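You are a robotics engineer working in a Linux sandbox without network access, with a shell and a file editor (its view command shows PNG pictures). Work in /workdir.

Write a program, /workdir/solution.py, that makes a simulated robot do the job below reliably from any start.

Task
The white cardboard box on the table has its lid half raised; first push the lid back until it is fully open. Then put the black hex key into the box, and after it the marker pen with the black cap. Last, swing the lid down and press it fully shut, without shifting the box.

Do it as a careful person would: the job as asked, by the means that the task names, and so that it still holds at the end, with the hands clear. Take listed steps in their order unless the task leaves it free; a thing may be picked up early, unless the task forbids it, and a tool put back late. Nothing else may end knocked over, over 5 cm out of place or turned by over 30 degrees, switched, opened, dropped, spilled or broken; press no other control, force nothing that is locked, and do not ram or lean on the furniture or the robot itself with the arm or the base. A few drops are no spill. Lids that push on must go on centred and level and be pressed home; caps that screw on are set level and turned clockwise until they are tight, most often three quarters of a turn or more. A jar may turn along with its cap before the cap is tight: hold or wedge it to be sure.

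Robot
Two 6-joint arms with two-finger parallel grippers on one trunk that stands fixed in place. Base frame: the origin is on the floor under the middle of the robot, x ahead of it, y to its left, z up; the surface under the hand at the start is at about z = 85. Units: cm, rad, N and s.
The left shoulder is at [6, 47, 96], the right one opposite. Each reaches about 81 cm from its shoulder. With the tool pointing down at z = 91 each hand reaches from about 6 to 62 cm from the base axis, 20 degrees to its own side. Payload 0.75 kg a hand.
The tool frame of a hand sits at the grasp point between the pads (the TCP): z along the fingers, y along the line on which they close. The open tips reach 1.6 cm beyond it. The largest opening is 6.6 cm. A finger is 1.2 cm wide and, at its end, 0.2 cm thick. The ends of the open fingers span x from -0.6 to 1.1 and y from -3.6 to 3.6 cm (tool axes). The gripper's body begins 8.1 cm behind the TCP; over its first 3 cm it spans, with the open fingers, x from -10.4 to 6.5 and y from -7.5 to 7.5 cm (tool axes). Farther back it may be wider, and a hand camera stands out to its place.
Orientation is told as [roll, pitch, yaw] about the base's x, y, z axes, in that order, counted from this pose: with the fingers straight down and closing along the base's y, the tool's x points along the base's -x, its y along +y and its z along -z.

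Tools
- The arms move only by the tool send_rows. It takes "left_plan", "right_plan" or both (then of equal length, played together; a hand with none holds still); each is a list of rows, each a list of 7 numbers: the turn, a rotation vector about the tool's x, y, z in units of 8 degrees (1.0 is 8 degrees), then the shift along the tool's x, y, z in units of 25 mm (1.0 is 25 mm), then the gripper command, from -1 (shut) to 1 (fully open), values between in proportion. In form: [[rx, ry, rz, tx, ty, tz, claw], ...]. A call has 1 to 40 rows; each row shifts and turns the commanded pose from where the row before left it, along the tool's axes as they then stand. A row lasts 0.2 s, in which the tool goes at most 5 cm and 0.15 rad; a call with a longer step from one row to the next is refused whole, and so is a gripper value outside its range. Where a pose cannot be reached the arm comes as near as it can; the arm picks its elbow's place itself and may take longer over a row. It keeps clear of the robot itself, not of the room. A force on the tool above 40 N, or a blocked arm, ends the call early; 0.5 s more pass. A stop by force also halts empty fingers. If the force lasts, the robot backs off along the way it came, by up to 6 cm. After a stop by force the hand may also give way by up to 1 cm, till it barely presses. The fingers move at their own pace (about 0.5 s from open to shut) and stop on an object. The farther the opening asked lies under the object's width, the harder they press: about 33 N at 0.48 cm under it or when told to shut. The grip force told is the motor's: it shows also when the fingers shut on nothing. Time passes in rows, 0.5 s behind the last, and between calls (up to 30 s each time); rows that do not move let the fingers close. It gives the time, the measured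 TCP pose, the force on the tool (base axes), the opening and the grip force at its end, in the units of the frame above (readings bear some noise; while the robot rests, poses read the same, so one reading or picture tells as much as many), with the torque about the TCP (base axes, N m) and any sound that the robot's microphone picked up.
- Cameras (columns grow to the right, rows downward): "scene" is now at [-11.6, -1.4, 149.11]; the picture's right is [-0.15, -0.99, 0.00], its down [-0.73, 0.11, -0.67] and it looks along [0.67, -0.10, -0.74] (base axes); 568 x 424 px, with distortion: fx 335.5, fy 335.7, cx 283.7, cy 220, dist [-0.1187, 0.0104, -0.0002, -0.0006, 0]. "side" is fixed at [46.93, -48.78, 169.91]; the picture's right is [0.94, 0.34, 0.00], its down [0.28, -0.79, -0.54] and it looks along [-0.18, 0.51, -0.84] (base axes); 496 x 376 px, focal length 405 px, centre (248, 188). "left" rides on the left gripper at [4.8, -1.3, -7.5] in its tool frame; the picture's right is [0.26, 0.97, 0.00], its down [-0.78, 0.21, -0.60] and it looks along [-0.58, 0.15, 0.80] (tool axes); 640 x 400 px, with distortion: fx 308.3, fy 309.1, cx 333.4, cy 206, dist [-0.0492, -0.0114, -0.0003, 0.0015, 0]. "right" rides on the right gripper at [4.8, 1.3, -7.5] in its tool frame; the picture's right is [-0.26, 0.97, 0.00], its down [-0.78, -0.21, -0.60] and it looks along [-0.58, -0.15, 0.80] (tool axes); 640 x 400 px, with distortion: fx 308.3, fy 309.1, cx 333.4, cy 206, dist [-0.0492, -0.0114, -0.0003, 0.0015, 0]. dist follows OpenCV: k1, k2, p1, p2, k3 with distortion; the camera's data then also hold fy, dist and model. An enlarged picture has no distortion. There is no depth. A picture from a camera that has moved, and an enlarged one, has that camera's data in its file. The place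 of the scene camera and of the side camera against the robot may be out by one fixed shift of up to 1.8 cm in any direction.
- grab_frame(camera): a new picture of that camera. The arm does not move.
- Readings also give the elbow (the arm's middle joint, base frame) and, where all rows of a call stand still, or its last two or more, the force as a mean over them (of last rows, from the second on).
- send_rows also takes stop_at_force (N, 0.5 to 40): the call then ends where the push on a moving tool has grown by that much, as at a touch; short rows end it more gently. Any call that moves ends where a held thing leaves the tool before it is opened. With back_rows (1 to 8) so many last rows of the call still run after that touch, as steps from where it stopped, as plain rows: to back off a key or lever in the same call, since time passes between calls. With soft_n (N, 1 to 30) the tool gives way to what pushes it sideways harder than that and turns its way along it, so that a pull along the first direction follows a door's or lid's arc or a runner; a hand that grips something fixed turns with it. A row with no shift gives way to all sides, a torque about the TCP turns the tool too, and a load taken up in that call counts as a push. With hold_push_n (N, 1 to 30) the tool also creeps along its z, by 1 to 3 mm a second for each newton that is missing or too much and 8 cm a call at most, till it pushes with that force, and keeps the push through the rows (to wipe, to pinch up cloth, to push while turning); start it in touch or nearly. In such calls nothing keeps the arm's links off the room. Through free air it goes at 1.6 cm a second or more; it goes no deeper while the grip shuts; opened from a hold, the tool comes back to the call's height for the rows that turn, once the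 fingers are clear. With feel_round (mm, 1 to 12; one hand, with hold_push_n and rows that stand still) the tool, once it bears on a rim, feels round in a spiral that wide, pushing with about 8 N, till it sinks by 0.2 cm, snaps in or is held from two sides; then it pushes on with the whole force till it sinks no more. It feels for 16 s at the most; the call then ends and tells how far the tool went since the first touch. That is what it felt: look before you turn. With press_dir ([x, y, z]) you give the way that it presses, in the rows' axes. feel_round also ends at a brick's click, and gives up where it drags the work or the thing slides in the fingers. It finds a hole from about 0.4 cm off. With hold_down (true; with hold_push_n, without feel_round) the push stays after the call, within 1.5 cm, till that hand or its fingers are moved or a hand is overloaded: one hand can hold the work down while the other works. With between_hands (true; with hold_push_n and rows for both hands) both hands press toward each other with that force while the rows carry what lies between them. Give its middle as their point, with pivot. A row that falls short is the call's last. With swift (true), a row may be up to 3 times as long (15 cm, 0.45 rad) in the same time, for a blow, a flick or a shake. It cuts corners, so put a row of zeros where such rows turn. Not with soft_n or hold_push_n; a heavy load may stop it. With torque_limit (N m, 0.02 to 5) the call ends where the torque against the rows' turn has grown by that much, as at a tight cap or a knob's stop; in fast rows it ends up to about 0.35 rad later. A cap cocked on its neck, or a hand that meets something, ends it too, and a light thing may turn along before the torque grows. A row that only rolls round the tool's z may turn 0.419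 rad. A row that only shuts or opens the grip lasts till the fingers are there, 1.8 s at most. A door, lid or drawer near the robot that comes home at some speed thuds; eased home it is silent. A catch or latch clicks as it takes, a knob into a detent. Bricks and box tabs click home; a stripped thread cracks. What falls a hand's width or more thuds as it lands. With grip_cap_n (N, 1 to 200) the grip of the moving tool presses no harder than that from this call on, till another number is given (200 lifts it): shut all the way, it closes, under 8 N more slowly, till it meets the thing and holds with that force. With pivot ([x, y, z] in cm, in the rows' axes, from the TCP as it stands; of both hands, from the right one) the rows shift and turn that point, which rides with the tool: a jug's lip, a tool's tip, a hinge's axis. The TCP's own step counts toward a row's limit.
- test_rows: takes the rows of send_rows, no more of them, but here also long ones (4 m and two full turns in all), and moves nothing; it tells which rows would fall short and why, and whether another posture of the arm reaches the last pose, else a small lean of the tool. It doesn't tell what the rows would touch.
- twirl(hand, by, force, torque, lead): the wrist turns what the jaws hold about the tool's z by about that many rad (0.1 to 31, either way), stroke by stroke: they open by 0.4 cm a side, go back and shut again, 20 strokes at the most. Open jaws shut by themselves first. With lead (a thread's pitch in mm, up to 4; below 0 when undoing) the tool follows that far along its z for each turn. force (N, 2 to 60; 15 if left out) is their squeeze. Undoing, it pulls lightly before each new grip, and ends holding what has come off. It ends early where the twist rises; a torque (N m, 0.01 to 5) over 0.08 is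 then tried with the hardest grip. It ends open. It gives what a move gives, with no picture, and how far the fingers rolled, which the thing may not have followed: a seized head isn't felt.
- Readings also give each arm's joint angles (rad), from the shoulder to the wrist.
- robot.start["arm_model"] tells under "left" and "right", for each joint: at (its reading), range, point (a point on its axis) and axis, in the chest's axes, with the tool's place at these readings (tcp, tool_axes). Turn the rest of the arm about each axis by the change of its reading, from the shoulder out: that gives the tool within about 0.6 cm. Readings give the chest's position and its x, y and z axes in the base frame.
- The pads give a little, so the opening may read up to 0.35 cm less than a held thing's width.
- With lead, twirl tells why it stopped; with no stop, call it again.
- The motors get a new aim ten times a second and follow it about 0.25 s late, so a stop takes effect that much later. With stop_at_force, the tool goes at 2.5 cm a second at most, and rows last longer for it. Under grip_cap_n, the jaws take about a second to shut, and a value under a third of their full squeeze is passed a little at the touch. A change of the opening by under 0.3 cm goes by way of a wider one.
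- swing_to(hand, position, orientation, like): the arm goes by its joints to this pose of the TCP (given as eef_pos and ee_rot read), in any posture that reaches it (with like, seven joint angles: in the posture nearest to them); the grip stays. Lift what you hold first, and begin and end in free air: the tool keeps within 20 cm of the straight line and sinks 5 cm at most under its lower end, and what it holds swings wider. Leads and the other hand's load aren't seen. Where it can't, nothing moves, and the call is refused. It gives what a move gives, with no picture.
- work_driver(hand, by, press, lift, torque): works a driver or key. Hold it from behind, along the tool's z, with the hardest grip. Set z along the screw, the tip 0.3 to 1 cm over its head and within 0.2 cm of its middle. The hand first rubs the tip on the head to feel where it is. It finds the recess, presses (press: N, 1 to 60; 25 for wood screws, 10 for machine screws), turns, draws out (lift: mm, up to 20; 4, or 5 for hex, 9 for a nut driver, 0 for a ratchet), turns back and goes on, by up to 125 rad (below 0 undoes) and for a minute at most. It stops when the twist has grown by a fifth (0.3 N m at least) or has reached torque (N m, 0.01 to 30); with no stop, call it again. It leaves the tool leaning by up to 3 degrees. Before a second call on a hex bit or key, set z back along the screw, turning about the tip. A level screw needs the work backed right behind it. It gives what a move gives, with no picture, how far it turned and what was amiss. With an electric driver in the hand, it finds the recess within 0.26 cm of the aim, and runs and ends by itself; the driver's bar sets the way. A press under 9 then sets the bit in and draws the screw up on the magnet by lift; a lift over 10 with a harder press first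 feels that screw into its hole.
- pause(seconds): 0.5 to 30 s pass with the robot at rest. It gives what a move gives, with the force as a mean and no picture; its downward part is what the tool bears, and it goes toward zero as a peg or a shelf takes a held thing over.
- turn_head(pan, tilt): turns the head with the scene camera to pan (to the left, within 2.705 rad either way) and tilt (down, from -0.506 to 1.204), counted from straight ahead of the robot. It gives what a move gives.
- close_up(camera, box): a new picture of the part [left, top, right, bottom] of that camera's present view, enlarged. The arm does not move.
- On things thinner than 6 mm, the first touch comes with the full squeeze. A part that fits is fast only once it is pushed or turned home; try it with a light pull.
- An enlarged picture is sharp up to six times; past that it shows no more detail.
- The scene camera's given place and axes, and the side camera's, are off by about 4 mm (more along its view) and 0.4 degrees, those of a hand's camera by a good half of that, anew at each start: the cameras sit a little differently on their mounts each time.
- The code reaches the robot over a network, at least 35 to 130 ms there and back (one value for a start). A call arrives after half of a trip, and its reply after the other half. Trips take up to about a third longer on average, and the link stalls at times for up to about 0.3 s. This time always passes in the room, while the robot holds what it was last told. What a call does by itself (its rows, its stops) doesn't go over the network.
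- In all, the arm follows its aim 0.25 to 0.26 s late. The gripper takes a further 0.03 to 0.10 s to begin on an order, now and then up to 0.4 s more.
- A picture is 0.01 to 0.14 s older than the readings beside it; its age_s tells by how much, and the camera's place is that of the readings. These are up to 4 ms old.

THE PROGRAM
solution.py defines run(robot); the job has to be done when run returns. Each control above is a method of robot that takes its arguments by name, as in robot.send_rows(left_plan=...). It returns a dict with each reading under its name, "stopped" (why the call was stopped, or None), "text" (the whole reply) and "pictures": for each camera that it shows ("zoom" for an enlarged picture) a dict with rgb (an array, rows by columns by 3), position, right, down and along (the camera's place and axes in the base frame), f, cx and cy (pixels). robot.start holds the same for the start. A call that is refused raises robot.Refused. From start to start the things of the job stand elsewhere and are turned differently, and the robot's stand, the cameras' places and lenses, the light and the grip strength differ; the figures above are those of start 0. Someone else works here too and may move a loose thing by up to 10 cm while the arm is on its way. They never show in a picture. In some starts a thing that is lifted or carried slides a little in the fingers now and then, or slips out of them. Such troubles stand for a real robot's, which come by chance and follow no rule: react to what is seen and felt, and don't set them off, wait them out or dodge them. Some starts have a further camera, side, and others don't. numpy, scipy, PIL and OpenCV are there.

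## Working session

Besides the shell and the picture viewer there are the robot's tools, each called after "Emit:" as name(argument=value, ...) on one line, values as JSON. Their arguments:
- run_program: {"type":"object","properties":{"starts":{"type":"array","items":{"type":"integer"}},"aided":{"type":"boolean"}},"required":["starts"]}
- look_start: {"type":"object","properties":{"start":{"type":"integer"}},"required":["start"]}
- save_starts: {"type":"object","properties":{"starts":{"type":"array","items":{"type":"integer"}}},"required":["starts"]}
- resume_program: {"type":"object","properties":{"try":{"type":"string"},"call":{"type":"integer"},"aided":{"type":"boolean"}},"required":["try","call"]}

Start 0 reads:
time_s: 0.0
left_eef_pos: [26.93, 10.9, 115.02]
left_ee_rot: [0.011, 0.005, 0.0]
left_contact_force: [-0.6, -0.2, -0.4]
left_moment: [0.06, 0.06, -0.02]
left_opening: 6.6
left_gripper_force: 0.1
left_joint angles: [1.045, 0.297, 0.0, 0.86, -0.002, 1.997, 1.044]
left_elbow: [13.3, 34.48, 122.89]
right_eef_pos: [25.93, -13.0, 115.09]
right_ee_rot: [-0.009, 0.002, 0.0]
right_contact_force: [0.3, -0.2, -0.3]
right_moment: [0.03, -0.05, 0.0]
right_opening: 6.6
right_gripper_force: 0.1
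right_joint angles: [1.042, 0.192, 0.0, 1.011, -0.002, 1.948, 1.04]
right_elbow: [11.82, -37.01, 124.32]
chest position: [0.0, -0.0, 96.0]
chest axes: [[1.0, -0.0002, 0.0], [0.0002, 1.0, 0.0], [0.0, 0.0, 1.0]]
head pan, tilt: [-0.152, 0.831]
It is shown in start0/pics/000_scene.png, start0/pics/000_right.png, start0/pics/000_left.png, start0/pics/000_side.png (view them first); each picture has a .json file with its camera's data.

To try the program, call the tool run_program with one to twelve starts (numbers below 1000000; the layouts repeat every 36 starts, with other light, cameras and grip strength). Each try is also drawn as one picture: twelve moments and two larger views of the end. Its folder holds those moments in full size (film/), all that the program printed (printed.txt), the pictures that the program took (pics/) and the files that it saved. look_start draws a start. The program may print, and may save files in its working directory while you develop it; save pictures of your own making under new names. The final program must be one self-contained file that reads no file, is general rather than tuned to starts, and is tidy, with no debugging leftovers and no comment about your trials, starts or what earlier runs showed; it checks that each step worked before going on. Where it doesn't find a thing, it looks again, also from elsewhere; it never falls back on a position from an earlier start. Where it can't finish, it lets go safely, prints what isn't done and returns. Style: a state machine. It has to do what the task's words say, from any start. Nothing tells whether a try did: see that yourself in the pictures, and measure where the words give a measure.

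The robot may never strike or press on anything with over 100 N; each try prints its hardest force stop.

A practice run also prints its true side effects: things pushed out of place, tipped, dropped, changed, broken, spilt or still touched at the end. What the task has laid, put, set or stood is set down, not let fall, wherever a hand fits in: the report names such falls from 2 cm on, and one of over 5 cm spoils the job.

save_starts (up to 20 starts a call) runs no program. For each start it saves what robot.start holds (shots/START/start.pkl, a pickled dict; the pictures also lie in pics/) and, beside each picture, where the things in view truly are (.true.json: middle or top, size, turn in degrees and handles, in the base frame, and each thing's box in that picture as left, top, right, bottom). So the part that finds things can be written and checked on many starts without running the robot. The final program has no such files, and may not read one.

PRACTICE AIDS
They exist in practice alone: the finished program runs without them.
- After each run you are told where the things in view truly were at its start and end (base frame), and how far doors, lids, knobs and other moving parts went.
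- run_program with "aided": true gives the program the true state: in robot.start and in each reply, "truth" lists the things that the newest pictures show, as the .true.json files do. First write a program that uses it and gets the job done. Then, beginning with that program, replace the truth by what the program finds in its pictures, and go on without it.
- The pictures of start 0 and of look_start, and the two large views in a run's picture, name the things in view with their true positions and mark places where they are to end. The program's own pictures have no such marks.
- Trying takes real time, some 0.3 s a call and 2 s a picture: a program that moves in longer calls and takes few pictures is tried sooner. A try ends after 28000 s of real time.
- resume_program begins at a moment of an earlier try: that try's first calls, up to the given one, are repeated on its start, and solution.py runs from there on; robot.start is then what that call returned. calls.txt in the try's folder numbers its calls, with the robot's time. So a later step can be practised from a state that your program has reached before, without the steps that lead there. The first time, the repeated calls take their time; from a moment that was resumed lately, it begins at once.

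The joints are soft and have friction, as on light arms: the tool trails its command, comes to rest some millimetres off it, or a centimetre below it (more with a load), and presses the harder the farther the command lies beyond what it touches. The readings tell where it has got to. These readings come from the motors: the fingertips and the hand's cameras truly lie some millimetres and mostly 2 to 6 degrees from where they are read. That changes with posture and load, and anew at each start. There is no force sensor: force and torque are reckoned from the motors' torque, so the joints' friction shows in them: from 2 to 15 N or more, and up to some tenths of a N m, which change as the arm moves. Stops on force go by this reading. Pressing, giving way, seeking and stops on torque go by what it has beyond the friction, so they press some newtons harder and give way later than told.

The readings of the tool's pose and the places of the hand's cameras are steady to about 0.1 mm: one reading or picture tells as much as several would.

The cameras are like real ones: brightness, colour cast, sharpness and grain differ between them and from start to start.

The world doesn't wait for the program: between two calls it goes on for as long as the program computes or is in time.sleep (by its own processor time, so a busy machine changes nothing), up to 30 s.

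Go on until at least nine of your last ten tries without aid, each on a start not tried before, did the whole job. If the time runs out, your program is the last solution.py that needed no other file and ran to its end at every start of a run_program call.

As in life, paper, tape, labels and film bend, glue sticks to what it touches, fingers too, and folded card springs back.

```bash
cd /workdir; ls -laR . | head -50; nproc; free -g; python3 -c "import cv2, scipy, numpy; print(cv2.__version__, scipy.__version__, numpy.__version__)"; for f in start0/pics/*.json; do echo $f; cat $f; echo; done
```

```text
.:
total 16
drwxr-xr-x  4 agent agent 4096 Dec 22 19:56 .
drwxr-xr-x 22 root  root  4096 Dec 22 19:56 ..
drwxr-xr-x  2 agent agent 4096 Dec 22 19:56 pics
drwxr-xr-x  3 agent agent 4096 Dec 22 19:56 start0

./pics:
total 8
drwxr-xr-x 2 agent agent 4096 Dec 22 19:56 .
drwxr-xr-x 4 agent agent 4096 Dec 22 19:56 ..

./start0:
total 12
drwxr-xr-x 3 agent agent 4096 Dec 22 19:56 .
drwxr-xr-x 4 agent agent 4096 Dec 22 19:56 ..
drwxr-xr-x 2 agent agent 4096 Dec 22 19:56 pics

./start0/pics:
total 1452
drwxr-xr-x 2 agent agent   4096 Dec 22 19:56 .
drwxr-xr-x 3 agent agent   4096 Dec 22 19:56 ..
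-rw-r--r-- 1 agent agent    275 Jan  1  1970 000_left.json
-rw-r--r-- 1 agent agent 330010 Jan  1  1970 000_left.png
-rw-r--r-- 1 agent agent    274 Jan  1  1970 000_right.json
-rw-r--r-- 1 agent agent 406196 Jan  1  1970 000_right.png
-rw-r--r-- 1 agent agent    275 Jan  1  1970 000_scene.json
-rw-r--r-- 1 agent agent 375469 Jan  1  1970 000_scene.png
-rw-r--r-- 1 agent agent    196 Jan  1  1970 000_side.json
-rw-r--r-- 1 agent agent 342608 Jan  1  1970 000_side.png
2
               total        used        free      shared  buff/cache   available
Mem:               3           0           3           0           0           3
Swap:              0           0           0
4.12.0 1.16.1 2.3.5
start0/pics/000_left.json
{"position": [22.17, 9.49, 122.42], "right": [-0.2551, 0.9668, 0.0108], "down": [0.7783, 0.1987, 0.5956], "along": [0.5737, 0.1603, -0.8032], "f": 308.3, "cx": 333.4, "cy": 206.0, "fy": 309.1, "dist": [-0.0492, -0.0114, -0.0003, 0.0015, 0], "model": "radial", "age_s": 0.107}
start0/pics/000_right.json
{"position": [21.15, -11.7, 122.53], "right": [0.2569, 0.9664, -0.0104], "down": [0.7767, -0.2, 0.5973], "along": [0.5752, -0.1615, -0.802], "f": 308.3, "cx": 333.4, "cy": 206.0, "fy": 309.1, "dist": [-0.0492, -0.0114, -0.0003, 0.0015, 0], "model": "radial", "age_s": 0.106}
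start0/pics/000_scene.json
{"position": [-11.6, -1.4, 149.11], "right": [-0.1522, -0.9883, 0.0], "down": [-0.7304, 0.1125, -0.6737], "along": [0.6658, -0.1025, -0.739], "f": 335.5, "cx": 283.7, "cy": 220.0, "fy": 335.7, "dist": [-0.1187, 0.0104, -0.0002, -0.0006, 0], "model": "radial", "age_s": 0.132}
start0/pics/000_side.json
{"position": [46.93, -48.78, 169.91], "right": [0.9416, 0.3367, 0.0], "down": [0.2828, -0.7908, -0.5428], "along": [-0.1828, 0.5111, -0.8399], "f": 404.7, "cx": 248.0, "cy": 188.0, "age_s": 0.105}
```

View /workdir/start0/pics/000_scene.png

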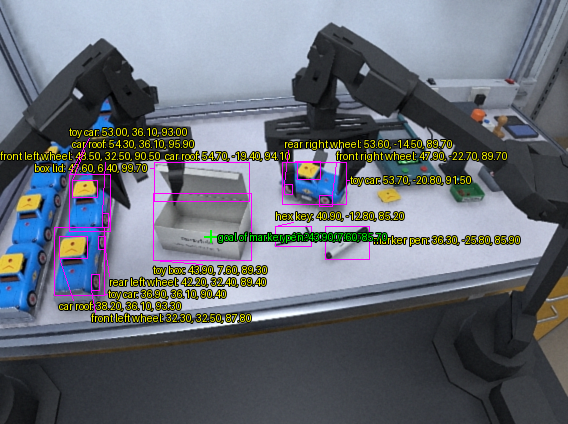

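View /workdir/start0/pics/000_right.png

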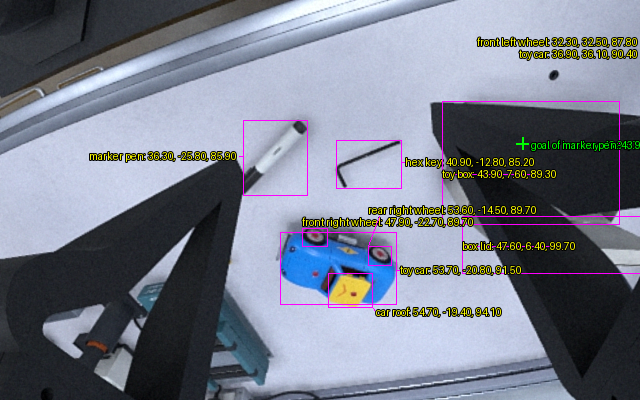

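View /workdir/start0/pics/000_left.png

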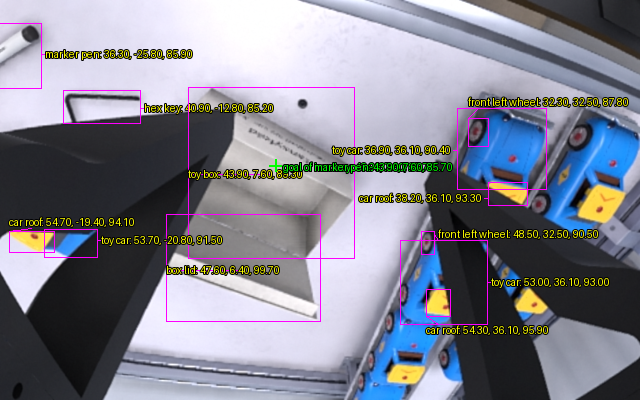

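View /workdir/start0/pics/000_side.png

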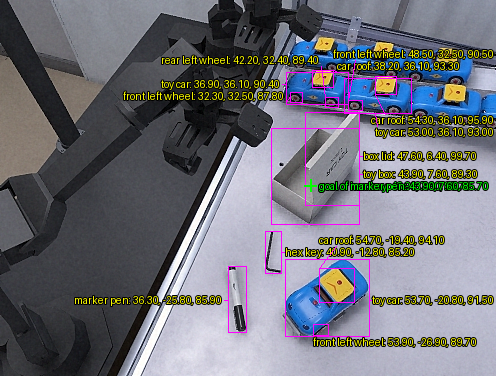

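Emit:
save_starts(starts=[0,1,2,3,4,5,6,7,8,9,10,11,12,13,14,15,16,17,18,19])

```text
shots/0: start.pkl, pics/000_scene.true.json, pics/000_right.true.json, pics/000_left.true.json, pics/000_side.true.json
shots/1: start.pkl, pics/000_scene.true.json, pics/000_right.true.json, pics/000_left.true.json, pics/000_side.true.json
shots/2: start.pkl, pics/000_scene.true.json, pics/000_right.true.json, pics/000_left.true.json, pics/000_side.true.json
shots/3: start.pkl, pics/000_scene.true.json, pics/000_right.true.json, pics/000_left.true.json, pics/000_side.true.json
shots/4: start.pkl, pics/000_scene.true.json, pics/000_right.true.json, pics/000_left.true.json, pics/000_side.true.json
shots/5: start.pkl, pics/000_scene.true.json, pics/000_right.true.json, pics/000_left.true.json, pics/000_side.true.json
shots/6: start.pkl, pics/000_scene.true.json, pics/000_right.true.json, pics/000_left.true.json, pics/000_side.true.json
shots/7: start.pkl, pics/000_scene.true.json, pics/000_right.true.json, pics/000_left.true.json, pics/000_side.true.json
shots/8: start.pkl, pics/000_scene.true.json, pics/000_right.true.json, pics/000_left.true.json, pics/000_side.true.json
shots/9: start.pkl, pics/000_scene.true.json, pics/000_right.true.json, pics/000_left.true.json, pics/000_side.true.json
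shots/10: start.pkl, pics/000_scene.true.json, pics/000_right.true.json, pics/000_left.true.json, pics/000_side.true.json
shots/11: start.pkl, pics/000_scene.true.json, pics/000_right.true.json, pics/000_left.true.json, pics/000_side.true.json
shots/12: start.pkl, pics/000_scene.true.json, pics/000_right.true.json, pics/000_left.true.json, pics/000_side.true.json
shots/13: start.pkl, pics/000_scene.true.json, pics/000_right.true.json, pics/000_left.true.json, pics/000_side.true.json
shots/14: start.pkl, pics/000_scene.true.json, pics/000_right.true.json, pics/000_left.true.json, pics/000_side.true.json
shots/15: start.pkl, pics/000_scene.true.json, pics/000_right.true.json, pics/000_left.true.json, pics/000_side.true.json
shots/16: start.pkl, pics/000_scene.true.json, pics/000_right.true.json, pics/000_left.true.json, pics/000_side.true.json
shots/17: start.pkl, pics/000_scene.true.json, pics/000_right.true.json, pics/000_left.true.json, pics/000_side.true.json
shots/18: start.pkl, pics/000_scene.true.json, pics/000_right.true.json, pics/000_left.true.json, pics/000_side.true.json
shots/19: start.pkl, pics/000_scene.true.json, pics/000_right.true.json, pics/000_left.true.json, pics/000_side.true.json
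```

```bash
cd /workdir; ls shots/0 shots/0/pics; cat shots/0/pics/000_scene.true.json; python3 -c "
import pickle
d=pickle.load(open('shots/0/start.pkl','rb'))
for k,v in d.items():
    if k=='pictures':
        for c,p in v.items(): print(c,{a:(b if a!='rgb' else b.shape) for a,b in p.items()})
    else: print(k,':',v)
"
```

```text
shots/0:
pics
start.pkl

shots/0/pics:
000_left.json
000_left.png
000_left.true.json
000_right.json
000_right.png
000_right.true.json
000_scene.json
000_scene.png
000_scene.true.json
000_side.json
000_side.png
000_side.true.json
{"time_s": 0.0, "things": [{"name": "box lid", "centre": [47.6, 6.4, 99.7], "handles": [[46.5, 6.7, 104.4]], "moves": "turns", "axis": [0.31, 0.95, 0.0], "pivot": [49.2, 5.8, 93.7], "now": 74.9, "shut_open": [0.0, 150.0], "box": [154, 162, 249, 201]}, {"name": "hex key", "centre": [40.9, -12.8, 85.2], "size": [9.5, 3.6, 0.5], "yaw": -81.0, "tilt": 0, "foot_top_z": [85.0, 85.5], "handles": [[39.3, -12.1, 85.2]], "box": [275, 226, 311, 246]}, {"name": "toy box", "centre": [43.9, 7.6, 89.3], "size": [19.5, 11.2, 8.6], "yaw": -108.0, "tilt": 0, "foot_top_z": [85.0, 93.6], "box": [153, 193, 251, 260]}, {"name": "marker pen", "centre": [36.3, -25.8, 85.9], "size": [13.5, 2.0, 1.8], "yaw": -60.0, "tilt": 0, "foot_top_z": [85.0, 86.8], "box": [325, 226, 369, 259]}, {"name": "car roof", "centre": [38.2, 36.1, 93.3], "size": [5.7, 4.5, 0.7], "yaw": -90.0, "tilt": 9, "foot_top_z": [92.6, 94.0], "box": [59, 236, 87, 258]}, {"name": "front left wheel", "centre": [32.3, 32.5, 87.8], "moves": "turns", "axis": [-0.01, -1.0, 0.0], "pivot": [32.3, 32.5, 87.8], "now": 0.1, "shut_open": [0.0, 360.0], "box": [91, 274, 99, 290]}, {"name": "front right wheel", "centre": [47.9, -22.7, 89.7], "moves": "turns", "axis": [0.82, -0.57, 0.0],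 "pivot": [47.9, -22.7, 89.7], "now": 0.0, "shut_open": [0.0, 360.0], "box": [319, 195, 332, 206]}, {"name": "car roof", "centre": [54.7, -19.4, 94.1], "size": [5.7, 4.5, 0.7], "yaw": -35.0, "tilt": 0, "foot_top_z": [93.8, 94.5], "box": [297, 161, 320, 179]}, {"name": "rear left wheel", "centre": [42.2, 32.4, 89.4], "moves": "turns", "axis": [-0.01, -1.0, 0.0], "pivot": [42.2, 32.4, 89.4], "now": 0.1, "shut_open": [0.0, 360.0], "box": [98, 236, 105, 249]}, {"name": "toy car", "centre": [36.9, 36.1, 90.4], "size": [8.4, 16.4, 5.4], "yaw": -90.0, "tilt": 9, "foot_top_z": [86.4, 94.4], "box": [54, 227, 104, 295]}, {"name": "rear right wheel", "centre": [53.6, -14.5, 89.7], "moves": "turns", "axis": [0.82, -0.57, 0.0], "pivot": [53.6, -14.5, 89.7], "now": 0.0, "shut_open": [0.0, 360.0], "box": [284, 184, 292, 194]}, {"name": "toy car", "centre": [53.7, -20.8, 91.5], "size": [8.4, 16.4, 5.4], "yaw": -35.0, "tilt": 0, "foot_top_z": [88.7, 94.2], "box": [282, 162, 346, 204]}, {"name": "front left wheel", "centre": [48.5, 32.5, 90.5], "moves": "turns", "axis": [-0.01, -1.0, 0.0], "pivot": [48.5, 32.5, 90.5], "now": 0.3, "shut_open": [0.0, 360.0], "box": [102, 213, 108, 227]}, {"name": "front left wheel", "centre": [53.9, -26.9, 89.7], "moves": "turns", "axis": [0.82, -0.57, 0.0], "pivot": [53.9, -26.9, 89.7], "now": 0.0, "shut_open": [0.0, 360.0]}, {"name": "car roof", "centre": [54.3, 36.1, 95.9], "size": [5.7, 4.5, 0.7], "yaw": -90.0, "tilt": 9, "foot_top_z": [95.2, 96.6], "box": [72, 180, 97, 197]}, {"name": "toy car", "centre": [53.0, 36.1, 93.0], "size": [8.4, 16.4, 5.4], "yaw": -90.0, "tilt": 9, "foot_top_z": [89.0, 97.0], "box": [69, 174, 110, 231]}]}stopped : None
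text : time_s: 0.0
left_eef_pos: [26.93, 10.9, 115.02]
left_ee_rot: [0.011, 0.005, 0.0]
left_contact_force: [-0.6, -0.2, -0.4]
left_moment: [0.06, 0.06, -0.02]
left_opening: 6.6
left_gripper_force: 0.1
left_joint angles: [1.045, 0.297, 0.0, 0.86, -0.002, 1.997, 1.044]
left_elbow: [13.3, 34.48, 122.89]
right_eef_pos: [25.93, -13.0, 115.09]
right_ee_rot: [-0.009, 0.002, 0.0]
right_contact_force: [0.3, -0.2, -0.3]
right_moment: [0.03, -0.05, 0.0]
right_opening: 6.6
right_gripper_force: 0.1
right_joint angles: [1.042, 0.192, 0.0, 1.011, -0.002, 1.948, 1.04]
right_elbow: [11.82, -37.01, 124.32]
chest position: [0.0, -0.0, 96.0]
chest axes: [[1.0, -0.0002, 0.0], [0.0002, 1.0, 0.0], [0.0, 0.0, 1.0]]
head pan, tilt: [-0.152, 0.831]
time_s : 0.0
left_eef_pos : [26.93, 10.9, 115.02]
left_ee_rot : [0.011, 0.005, 0.0]
left_contact_force : [-0.6, -0.2, -0.4]
left_moment : [0.06, 0.06, -0.02]
left_opening : 6.6
left_gripper_force : 0.1
left_joint angles : [1.045, 0.297, 0.0, 0.86, -0.002, 1.997, 1.044]
left_elbow : [13.3, 34.48, 122.89]
right_eef_pos : [25.93, -13.0, 115.09]
right_ee_rot : [-0.009, 0.002, 0.0]
right_contact_force : [0.3, -0.2, -0.3]
right_moment : [0.03, -0.05, 0.0]
right_opening : 6.6
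right_gripper_force : 0.1
right_joint angles : [1.042, 0.192, 0.0, 1.011, -0.002, 1.948, 1.04]
right_elbow : [11.82, -37.01, 124.32]
chest position : [0.0, -0.0, 96.0]
chest axes : [[1.0, -0.0002, 0.0], [0.0002, 1.0, 0.0], [0.0, 0.0, 1.0]]
head pan, tilt : [-0.152, 0.831]
scene {'position': array([-11.6 ,  -1.4 , 149.11]), 'right': array([-0.1522, -0.9883,  0.    ]), 'down': array([-0.7304,  0.1125, -0.6737]), 'along': array([ 0.6658, -0.1025, -0.739 ]), 'f': 335.5, 'cx': 283.7, 'cy': 220.0, 'fy': 335.7, 'dist': array([-0.1187,  0.0104, -0.0002, -0.0006,  0.    ]), 'model': 'radial', 'age_s': 0.132, 'rgb': (424, 568, 3)}
right {'position': array([ 21.15, -11.7 , 122.53]), 'right': array([ 0.2569,  0.9664, -0.0104]), 'down': array([ 0.7767, -0.2   ,  0.5973]), 'along': array([ 0.5752, -0.1615, -0.802 ]), 'f': 308.3, 'cx': 333.4, 'cy': 206.0, 'fy': 309.1, 'dist': array([-0.0492, -0.0114, -0.0003,  0.0015,  0.    ]), 'model': 'radial', 'age_s': 0.106, 'rgb': (400, 640, 3)}
left {'position': array([ 22.17,   9.49, 122.42]), 'right': array([-0.2551,  0.9668,  0.0108]), 'down': array([0.7783, 0.1987, 0.5956]), 'along': array([ 0.5737,  0.1603, -0.8032]), 'f': 308.3, 'cx': 333.4, 'cy': 206.0, 'fy': 309.1, 'dist': array([-0.0492, -0.0114, -0.0003,  0.0015,  0.    ]), 'model': 'radial', 'age_s': 0.107, 'rgb': (400, 640, 3)}
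side {'position': array([ 46.93, -48.78, 169.91]), 'right': array([0.9416, 0.3367, 0.    ]), 'down': array([ 0.2828, -0.7908, -0.5428]), 'along': array([-0.1828,  0.5111, -0.8399]), 'f': 404.7, 'cx': 248.0, 'cy': 188.0, 'age_s': 0.105, 'rgb': (376, 496, 3)}
arm_model : {'left': {'at': [1.04563, 0.29723, 0.0, 0.85992, -0.00087, 1.99631, 1.04441], 'range': [[-3.05433, 3.05433], [-1.81514, 1.22173], [0.0, 0.0], [0.03491, 3.10669], [-3.05433, 3.05433], [-1.8326, 2.19911], [-3.05433, 3.05433]], 'point': [[6.0, 47.0, -4.81], [6.0, 47.0, 0.0], [6.0, 47.0, 0.0], [13.26, 34.47, 26.94], [22.44, 18.62, 34.98], [27.03, 10.7, 39.0], [26.97, 10.81, 28.53]], 'axis': [[0.0, 0.0, -1.0], [0.8653, 0.5013, 0.0], [0.0, 0.0, 0.0], [0.8653, 0.5013, 0.0], [-0.459, 0.7923, -0.402], [0.8651, 0.5016, 0.0008], [0.0052, -0.0106, 0.9999]], 'slides': [False, False, False, False, False, False, False], 'tcp': [26.93, 10.91, 19.03], 'tool_axes': [[-1.0, 0.0001, 0.0044], [0.0002, 0.9999, 0.0106], [-0.0044, 0.0106, -0.9999]]}, 'right': {'at': [1.04144, 0.19286, 0.0, 1.01124, -0.00192, 1.94726, 1.04022], 'range': [[-3.05433, 3.05433], [-1.81514, 1.22173], [0.0, 0.0], [0.03491, 3.10669], [-3.05433, 3.05433], [-1.8326, 2.19911], [-3.05433, 3.05433]], 'point': [[6.0, -47.0, -4.8], [6.0, -47.0, 0.0], [6.0, -47.0, 0.0], [11.85, -36.99, 28.3], [21.28, -20.88, 35.47], [26.0, -12.82, 39.06], [25.96, -12.92, 28.58]], 'axis': [[0.0, 0.0, 1.0], [-0.8631, 0.505, 0.0], [0.0, 0.0, 0.0], [-0.8631, 0.505, 0.0], [0.4714, 0.8058, 0.3585], [-0.8628, 0.5056, -0.0018], [-0.0034, -0.0093, -1.0]], 'slides': [False, False, False, False, False, False, False], 'tcp': [25.94, -13.01, 19.08], 'tool_axes': [[-1.0, 0.0002, 0.0026], [0.0002, 1.0, -0.0093], [-0.0026, -0.0093, -1.0]]}}
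```

Emit:
save_starts(starts=[20,21,22,23,24,25,26,27,28,29,30,31,32,33,34,35,36,37,38,39])

```text
shots/20: start.pkl, pics/000_scene.true.json, pics/000_right.true.json, pics/000_left.true.json, pics/000_side.true.json
shots/21: start.pkl, pics/000_scene.true.json, pics/000_right.true.json, pics/000_left.true.json, pics/000_side.true.json
shots/22: start.pkl, pics/000_scene.true.json, pics/000_right.true.json, pics/000_left.true.json, pics/000_side.true.json
shots/23: start.pkl, pics/000_scene.true.json, pics/000_right.true.json, pics/000_left.true.json, pics/000_side.true.json
shots/24: start.pkl, pics/000_scene.true.json, pics/000_right.true.json, pics/000_left.true.json, pics/000_side.true.json
shots/25: start.pkl, pics/000_scene.true.json, pics/000_right.true.json, pics/000_left.true.json, pics/000_side.true.json
shots/26: start.pkl, pics/000_scene.true.json, pics/000_right.true.json, pics/000_left.true.json, pics/000_side.true.json
shots/27: start.pkl, pics/000_scene.true.json, pics/000_right.true.json, pics/000_left.true.json, pics/000_side.true.json
shots/28: start.pkl, pics/000_scene.true.json, pics/000_right.true.json, pics/000_left.true.json, pics/000_side.true.json
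shots/29: start.pkl, pics/000_scene.true.json, pics/000_right.true.json, pics/000_left.true.json, pics/000_side.true.json
shots/30: start.pkl, pics/000_scene.true.json, pics/000_right.true.json, pics/000_left.true.json, pics/000_side.true.json
shots/31: start.pkl, pics/000_scene.true.json, pics/000_right.true.json, pics/000_left.true.json, pics/000_side.true.json
shots/32: start.pkl, pics/000_scene.true.json, pics/000_right.true.json, pics/000_left.true.json, pics/000_side.true.json
shots/33: start.pkl, pics/000_scene.true.json, pics/000_right.true.json, pics/000_left.true.json, pics/000_side.true.json
shots/34: start.pkl, pics/000_scene.true.json, pics/000_right.true.json, pics/000_left.true.json, pics/000_side.true.json
shots/35: start.pkl, pics/000_scene.true.json, pics/000_right.true.json, pics/000_left.true.json, pics/000_side.true.json
shots/36: start.pkl, pics/000_scene.true.json, pics/000_right.true.json, pics/000_left.true.json, pics/000_side.true.json
shots/37: start.pkl, pics/000_scene.true.json, pics/000_right.true.json, pics/000_left.true.json, pics/000_side.true.json
shots/38: start.pkl, pics/000_scene.true.json, pics/000_right.true.json, pics/000_left.true.json, pics/000_side.true.json
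shots/39: start.pkl, pics/000_scene.true.json, pics/000_right.true.json, pics/000_left.true.json, pics/000_side.true.json
```

```bash
cd /workdir; cat > tab.py <<'E'
import pickle,json,glob,os,sys
import numpy as np
def truth(s):
    T={}
    for f in glob.glob(f'shots/{s}/pics/*.true.json'):
        for t in json.load(open(f))['things']:
            T.setdefault(t['name'],[])
            if not any(t['centre']==u['centre'] for u in T[t['name']]): T[t['name']].append(t)
    return T
if __name__=='__main__':
  for s in sorted(int(x) for x in os.listdir('shots')):
    d=pickle.load(open(f'shots/{s}/start.pkl','rb'))
    T=truth(s)
    b=T['toy box'][0]; l=T['box lid'][0]; k=T.get('hex key',[None])[0]; m=T.get('marker pen',[None])[0]
    f=lambda t: (t['centre'],t['yaw'],t['size']) if t else None
    print(s,list(d['pictures']).count('side'),'box',f(b),'lid',l['now'],l['shut_open'],'key',f(k),'pen',f(m),[ (c['centre'],c['yaw']) for c in T['toy car'] if c['centre'][1]<30], sorted(set(T)-{'toy box','box lid','hex key','marker pen','toy car','car roof','front left wheel','front right wheel','rear left wheel','rear right wheel'}))
E
python3 tab.py
```

```text
0 1 box ([43.9, 7.6, 89.3], -108.0, [19.5, 11.2, 8.6]) lid 74.9 [0.0, 150.0] key ([40.9, -12.8, 85.2], -81.0, [9.5, 3.6, 0.5]) pen ([36.3, -25.8, 85.9], -60.0, [13.5, 2.0, 1.8]) [([53.7, -20.8, 91.5], -35.0)] []
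1 1 box ([52.4, 13.0, 89.3], 0.0, [19.5, 11.2, 8.6]) lid 74.9 [0.0, 150.0] key ([43.7, 2.4, 85.2], -157.0, [9.5, 3.6, 0.5]) pen ([41.2, -25.0, 85.9], -20.0, [13.5, 2.0, 1.8]) [] ['bonnet screw', 'cordless screwdriver', 'direction switch', 'parts tray', 'roof screw', 'start button', 'stop button']
2 1 box ([52.1, 17.8, 89.3], -152.0, [19.5, 11.2, 8.6]) lid 74.9 [0.0, 150.0] key ([59.6, -7.7, 85.2], -152.0, [9.5, 3.6, 0.5]) pen ([57.1, -23.0, 85.9], -82.0, [13.5, 2.0, 1.8]) [] []
3 1 box ([42.9, 9.4, 89.3], 131.0, [19.5, 11.2, 8.6]) lid 74.9 [0.0, 150.0] key ([35.8, -21.9, 85.2], 60.0, [9.5, 3.6, 0.5]) pen ([40.7, -34.6, 85.9], 161.0, [13.5, 2.0, 1.8]) [([58.7, -20.8, 91.5], -35.0)] ['bonnet screw']
4 1 box ([47.9, 5.5, 89.3], -36.0, [19.5, 11.2, 8.6]) lid 74.9 [0.0, 150.0] key ([45.8, -14.8, 85.2], -144.0, [9.5, 3.6, 0.5]) pen ([40.4, -33.5, 85.9], -130.0, [13.5, 2.0, 1.8]) [] ['bonnet screw']
5 1 box ([54.4, 19.0, 89.3], 156.0, [19.5, 11.2, 8.6]) lid 74.9 [0.0, 150.0] key ([49.1, -7.9, 85.2], -14.0, [9.5, 3.6, 0.5]) pen ([49.8, -27.8, 85.9], -178.0, [13.5, 2.0, 1.8]) [] []Traceback (most recent call last):
  File "/workdir/tab.py", line 16, in <module>
    print(s,list(d['pictures']).count('side'),'box',f(b),'lid',l['now'],l['shut_open'],'key',f(k),'pen',f(m),[ (c['centre'],c['yaw']) for c in T['toy car'] if c['centre'][1]<30], sorted(set(T)-{'toy box','box lid','hex key','marker pen','toy car','car roof','front left wheel','front right wheel','rear left wheel','rear right wheel'}))
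                                                                                                                                               ~^^^^^^^^^^^
KeyError: 'toy car'
```

```bash
cd /workdir; sed -i "s/T\['toy car'\]/T.get('toy car',[])/" tab.py; python3 tab.py | sed 's/, \[19.5, 11.2, 8.6\]//; s/, \[9.5, 3.6, 0.5\]//; s/, \[13.5, 2.0, 1.8\]//'
cat > mont.py <<'E'
import sys,cv2,numpy as np
def mont(files,out,cols=4,scale=1.0,labels=None):
    ims=[]
    for i,f in enumerate(files):
        im=cv2.imread(f) if isinstance(f,str) else f
        if im is None: im=np.zeros((100,100,3),np.uint8)
        im=cv2.resize(im,None,fx=scale,fy=scale,interpolation=cv2.INTER_AREA if scale<1 else cv2.INTER_CUBIC)
        if labels: cv2.putText(im,str(labels[i]),(5,20),0,0.7,(0,0,255),2)
        ims.append(im)
    h=max(i.shape[0] for i in ims); w=max(i.shape[1] for i in ims)
    rows=(len(ims)+cols-1)//cols
    M=np.zeros((rows*h,cols*w,3),np.uint8)
    for i,im in enumerate(ims):
        M[i//cols*h:i//cols*h+im.shape[0],i%cols*w:i%cols*w+im.shape[1]]=im
    cv2.imwrite(out,M)
E
mkdir -p v; python3 -c "
from mont import *
mont([f'shots/{s}/pics/000_scene.png' for s in range(12)],'v/a.png',3,1,list(range(12)))
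mont([f'shots/{s}/pics/000_scene.png' for s in range(12,24)],'v/b.png',3,1,list(range(12,24)))
mont([f'shots/{s}/pics/000_scene.png' for s in range(24,36)],'v/c.png',3,1,list(range(24,36)))
"
```

```text
0 1 box ([43.9, 7.6, 89.3], -108.0) lid 74.9 [0.0, 150.0] key ([40.9, -12.8, 85.2], -81.0) pen ([36.3, -25.8, 85.9], -60.0) [([53.7, -20.8, 91.5], -35.0)] []
1 1 box ([52.4, 13.0, 89.3], 0.0) lid 74.9 [0.0, 150.0] key ([43.7, 2.4, 85.2], -157.0) pen ([41.2, -25.0, 85.9], -20.0) [] ['bonnet screw', 'cordless screwdriver', 'direction switch', 'parts tray', 'roof screw', 'start button', 'stop button']
2 1 box ([52.1, 17.8, 89.3], -152.0) lid 74.9 [0.0, 150.0] key ([59.6, -7.7, 85.2], -152.0) pen ([57.1, -23.0, 85.9], -82.0) [] []
3 1 box ([42.9, 9.4, 89.3], 131.0) lid 74.9 [0.0, 150.0] key ([35.8, -21.9, 85.2], 60.0) pen ([40.7, -34.6, 85.9], 161.0) [([58.7, -20.8, 91.5], -35.0)] ['bonnet screw']
4 1 box ([47.9, 5.5, 89.3], -36.0) lid 74.9 [0.0, 150.0] key ([45.8, -14.8, 85.2], -144.0) pen ([40.4, -33.5, 85.9], -130.0) [] ['bonnet screw']
5 1 box ([54.4, 19.0, 89.3], 156.0) lid 74.9 [0.0, 150.0] key ([49.1, -7.9, 85.2], -14.0) pen ([49.8, -27.8, 85.9], -178.0) [] []
6 1 box ([41.3, 6.2, 89.3], -92.0) lid 74.9 [0.0, 150.0] key ([54.9, -5.9, 85.2], 166.0) pen ([46.6, -32.7, 85.9], 93.0) [] []
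7 1 box ([43.0, 13.7, 89.3], -172.0) lid 74.9 [0.0, 150.0] key ([44.0, -4.1, 85.2], 82.0) pen ([36.7, -33.5, 85.9], 83.0) [] ['bonnet screw', 'roof screw']
8 1 box ([51.3, 6.4, 89.3], 75.0) lid 74.9 [0.0, 150.0] key ([52.8, -29.9, 85.2], 91.0) pen ([48.5, -45.0, 85.9], -139.0) [] ['bonnet screw']
9 1 box ([47.1, 11.4, 89.3], -107.0) lid 74.9 [0.0, 150.0] key ([32.8, -7.3, 85.2], -89.0) pen ([34.6, -23.0, 85.9], 44.0) [([58.7, -15.8, 91.5], -35.0)] []
10 1 box ([53.3, 2.2, 89.3], 149.0) lid 74.9 [0.0, 150.0] key ([44.6, -14.4, 85.2], 149.0) pen ([41.3, -29.7, 85.9], 81.0) [([63.7, -20.8, 91.5], -35.0)] ['bonnet screw', 'roof screw']
11 1 box ([54.9, 10.0, 89.3], 151.0) lid 74.9 [0.0, 150.0] key ([51.9, -28.1, 85.2], 1.0) pen ([49.1, -33.6, 85.9], -172.0) [] []
12 1 box ([52.3, 8.2, 89.3], 86.0) lid 74.9 [0.0, 150.0] key ([54.2, -6.9, 85.2], 7.0) pen ([54.0, -25.9, 85.9], 14.0) [] []
13 1 box ([40.3, 9.2, 89.3], -160.0) lid 74.9 [0.0, 150.0] key ([45.3, -27.5, 85.2], -123.0) pen ([34.6, -52.9, 85.9], 119.0) [] ['bonnet screw', 'roof screw']
14 1 box ([44.7, 14.2, 89.3], 49.0) lid 74.9 [0.0, 150.0] key ([44.1, -7.4, 85.2], 138.0) pen ([38.6, -28.2, 85.9], -66.0) [] ['cordless screwdriver', 'direction switch', 'parts tray']
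15 1 box ([50.4, 7.2, 89.3], -137.0) lid 74.9 [0.0, 150.0] key ([41.4, -20.6, 85.2], -109.0) pen ([48.7, -49.1, 85.9], -127.0) [] ['bonnet screw']
16 1 box ([48.6, -4.3, 89.3], 26.0) lid 74.9 [0.0, 150.0] key ([45.0, -20.5, 85.2], 109.0) pen ([40.3, -41.4, 85.9], 175.0) [([58.7, -25.8, 91.5], -35.0)] ['roof screw']
17 1 box ([46.3, 8.1, 89.3], -153.0) lid 74.9 [0.0, 150.0] key ([38.0, -6.9, 85.2], 7.0) pen ([43.1, -29.5, 85.9], -136.0) [] []
18 1 box ([48.3, -1.8, 89.3], -8.0) lid 74.9 [0.0, 150.0] key ([47.1, -21.9, 85.2], 178.0) pen ([39.6, -38.6, 85.9], -128.0) [([58.7, -25.8, 91.5], -35.0)] []
19 1 box ([49.7, 2.8, 89.3], 7.0) lid 74.9 [0.0, 150.0] key ([47.0, -18.6, 85.2], -125.0) pen ([46.0, -35.7, 85.9], 33.0) [([63.7, -20.8, 91.5], -35.0)] []
20 1 box ([47.9, 4.1, 89.3], -165.0) lid 74.9 [0.0, 150.0] key ([52.8, -18.6, 85.2], 161.0) pen ([54.0, -33.2, 85.9], -166.0) [([63.7, -20.8, 91.5], -35.0)] []
21 1 box ([45.7, 4.9, 89.3], 36.0) lid 74.9 [0.0, 150.0] key ([40.7, -21.0, 85.2], -73.0) pen ([47.5, -31.0, 85.9], 161.0) [([58.7, -20.8, 91.5], -35.0)] ['bonnet screw']
22 1 box ([48.9, 1.0, 89.3], -70.0) lid 74.9 [0.0, 150.0] key ([39.7, -21.5, 85.2], -68.0) pen ([50.6, -36.3, 85.9], 91.0) [] []
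23 1 box ([50.3, 10.9, 89.3], 26.0) lid 74.9 [0.0, 150.0] key ([44.1, -6.8, 85.2], 147.0) pen ([50.1, -20.9, 85.9], -10.0) [([63.7, -15.8, 91.5], -35.0)] []
24 1 box ([34.2, 24.7, 89.3], 46.0) lid 74.9 [0.0, 150.0] key ([42.2, -11.6, 85.2], 10.0) pen ([27.1, -29.9, 85.9], -107.0) [] ['cordless screwdriver', 'direction switch', 'parts tray', 'start button', 'stop button']
25 1 box ([47.1, 15.0, 89.3], -17.0) lid 74.9 [0.0, 150.0] key ([51.5, -24.1, 85.2], -168.0) pen ([52.8, -32.4, 85.9], -11.0) [] []
26 1 box ([41.2, 19.2, 89.3], -30.0) lid 74.9 [0.0, 150.0] key ([38.9, 0.1, 85.2], -65.0) pen ([37.8, -31.2, 85.9], 179.0) [] ['cordless screwdriver', 'direction switch', 'parts tray', 'start button', 'stop button']
27 1 box ([48.6, 10.4, 89.3], 62.0) lid 74.9 [0.0, 150.0] key ([42.2, -20.1, 85.2], 93.0) pen ([46.0, -33.1, 85.9], -98.0) [] ['bonnet screw']
28 1 box ([45.3, 8.8, 89.3], 55.0) lid 74.9 [0.0, 150.0] key ([46.0, -16.3, 85.2], -44.0) pen ([34.2, -37.0, 85.9], 55.0) [([58.7, -15.8, 91.5], -35.0)] []
29 1 box ([47.7, 17.6, 89.3], 166.0) lid 74.9 [0.0, 150.0] key ([48.8, -10.4, 85.2], 38.0) pen ([37.8, -18.2, 85.9], -86.0) [] ['bonnet screw']
30 1 box ([41.8, 12.0, 89.3], -95.0) lid 74.9 [0.0, 150.0] key ([34.2, -7.2, 85.2], 130.0) pen ([38.9, -24.4, 85.9], 65.0) [] ['cordless screwdriver', 'direction switch', 'parts tray', 'spare wheel', 'start button', 'stop button']
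31 1 box ([50.9, -3.5, 89.3], 79.0) lid 74.9 [0.0, 150.0] key ([44.8, -21.0, 85.2], 100.0) pen ([40.1, -34.0, 85.9], -60.0) [] []
32 1 box ([44.3, 0.9, 89.3], -68.0) lid 74.9 [0.0, 150.0] key ([33.3, -16.2, 85.2], 180.0) pen ([35.4, -27.6, 85.9], 84.0) [([58.7, -20.8, 91.5], -35.0)] ['roof screw']
33 1 box ([51.1, 9.2, 89.3], -39.0) lid 74.9 [0.0, 150.0] key ([49.9, -8.8, 85.2], 88.0) pen ([53.0, -34.4, 85.9], 105.0) [] []
34 1 box ([49.6, 5.7, 89.3], 12.0) lid 74.9 [0.0, 150.0] key ([39.0, -8.3, 85.2], -120.0) pen ([41.2, -21.9, 85.9], 163.0) [] []
35 1 box ([31.5, 25.4, 89.3], 109.0) lid 74.9 [0.0, 150.0] key ([40.5, 3.8, 85.2], 3.0) pen ([34.4, -26.9, 85.9], 92.0) [] ['cordless screwdriver', 'direction switch', 'parts tray', 'spare wheel', 'stop button']
36 1 box ([43.9, 7.6, 89.3], -108.0) lid 74.9 [0.0, 150.0] key ([40.9, -12.8, 85.2], -81.0) pen ([36.3, -25.8, 85.9], -60.0) [([53.7, -20.8, 91.5], -35.0)] []
37 1 box ([52.4, 13.0, 89.3], 0.0) lid 74.9 [0.0, 150.0] key ([43.7, 2.4, 85.2], -157.0) pen ([41.2, -25.0, 85.9], -20.0) [] ['bonnet screw', 'cordless screwdriver', 'direction switch', 'parts tray', 'start button', 'stop button']
38 1 box ([52.1, 17.8, 89.3], -152.0) lid 74.9 [0.0, 150.0] key ([59.6, -7.7, 85.2], -152.0) pen ([57.1, -23.0, 85.9], -82.0) [] []
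39 1 box ([42.9, 9.4, 89.3], 131.0) lid 74.9 [0.0, 150.0] key ([35.8, -21.9, 85.2], 60.0) pen ([40.7, -34.6, 85.9], 161.0) [([58.7, -20.8, 91.5], -35.0)] ['bonnet screw']
```

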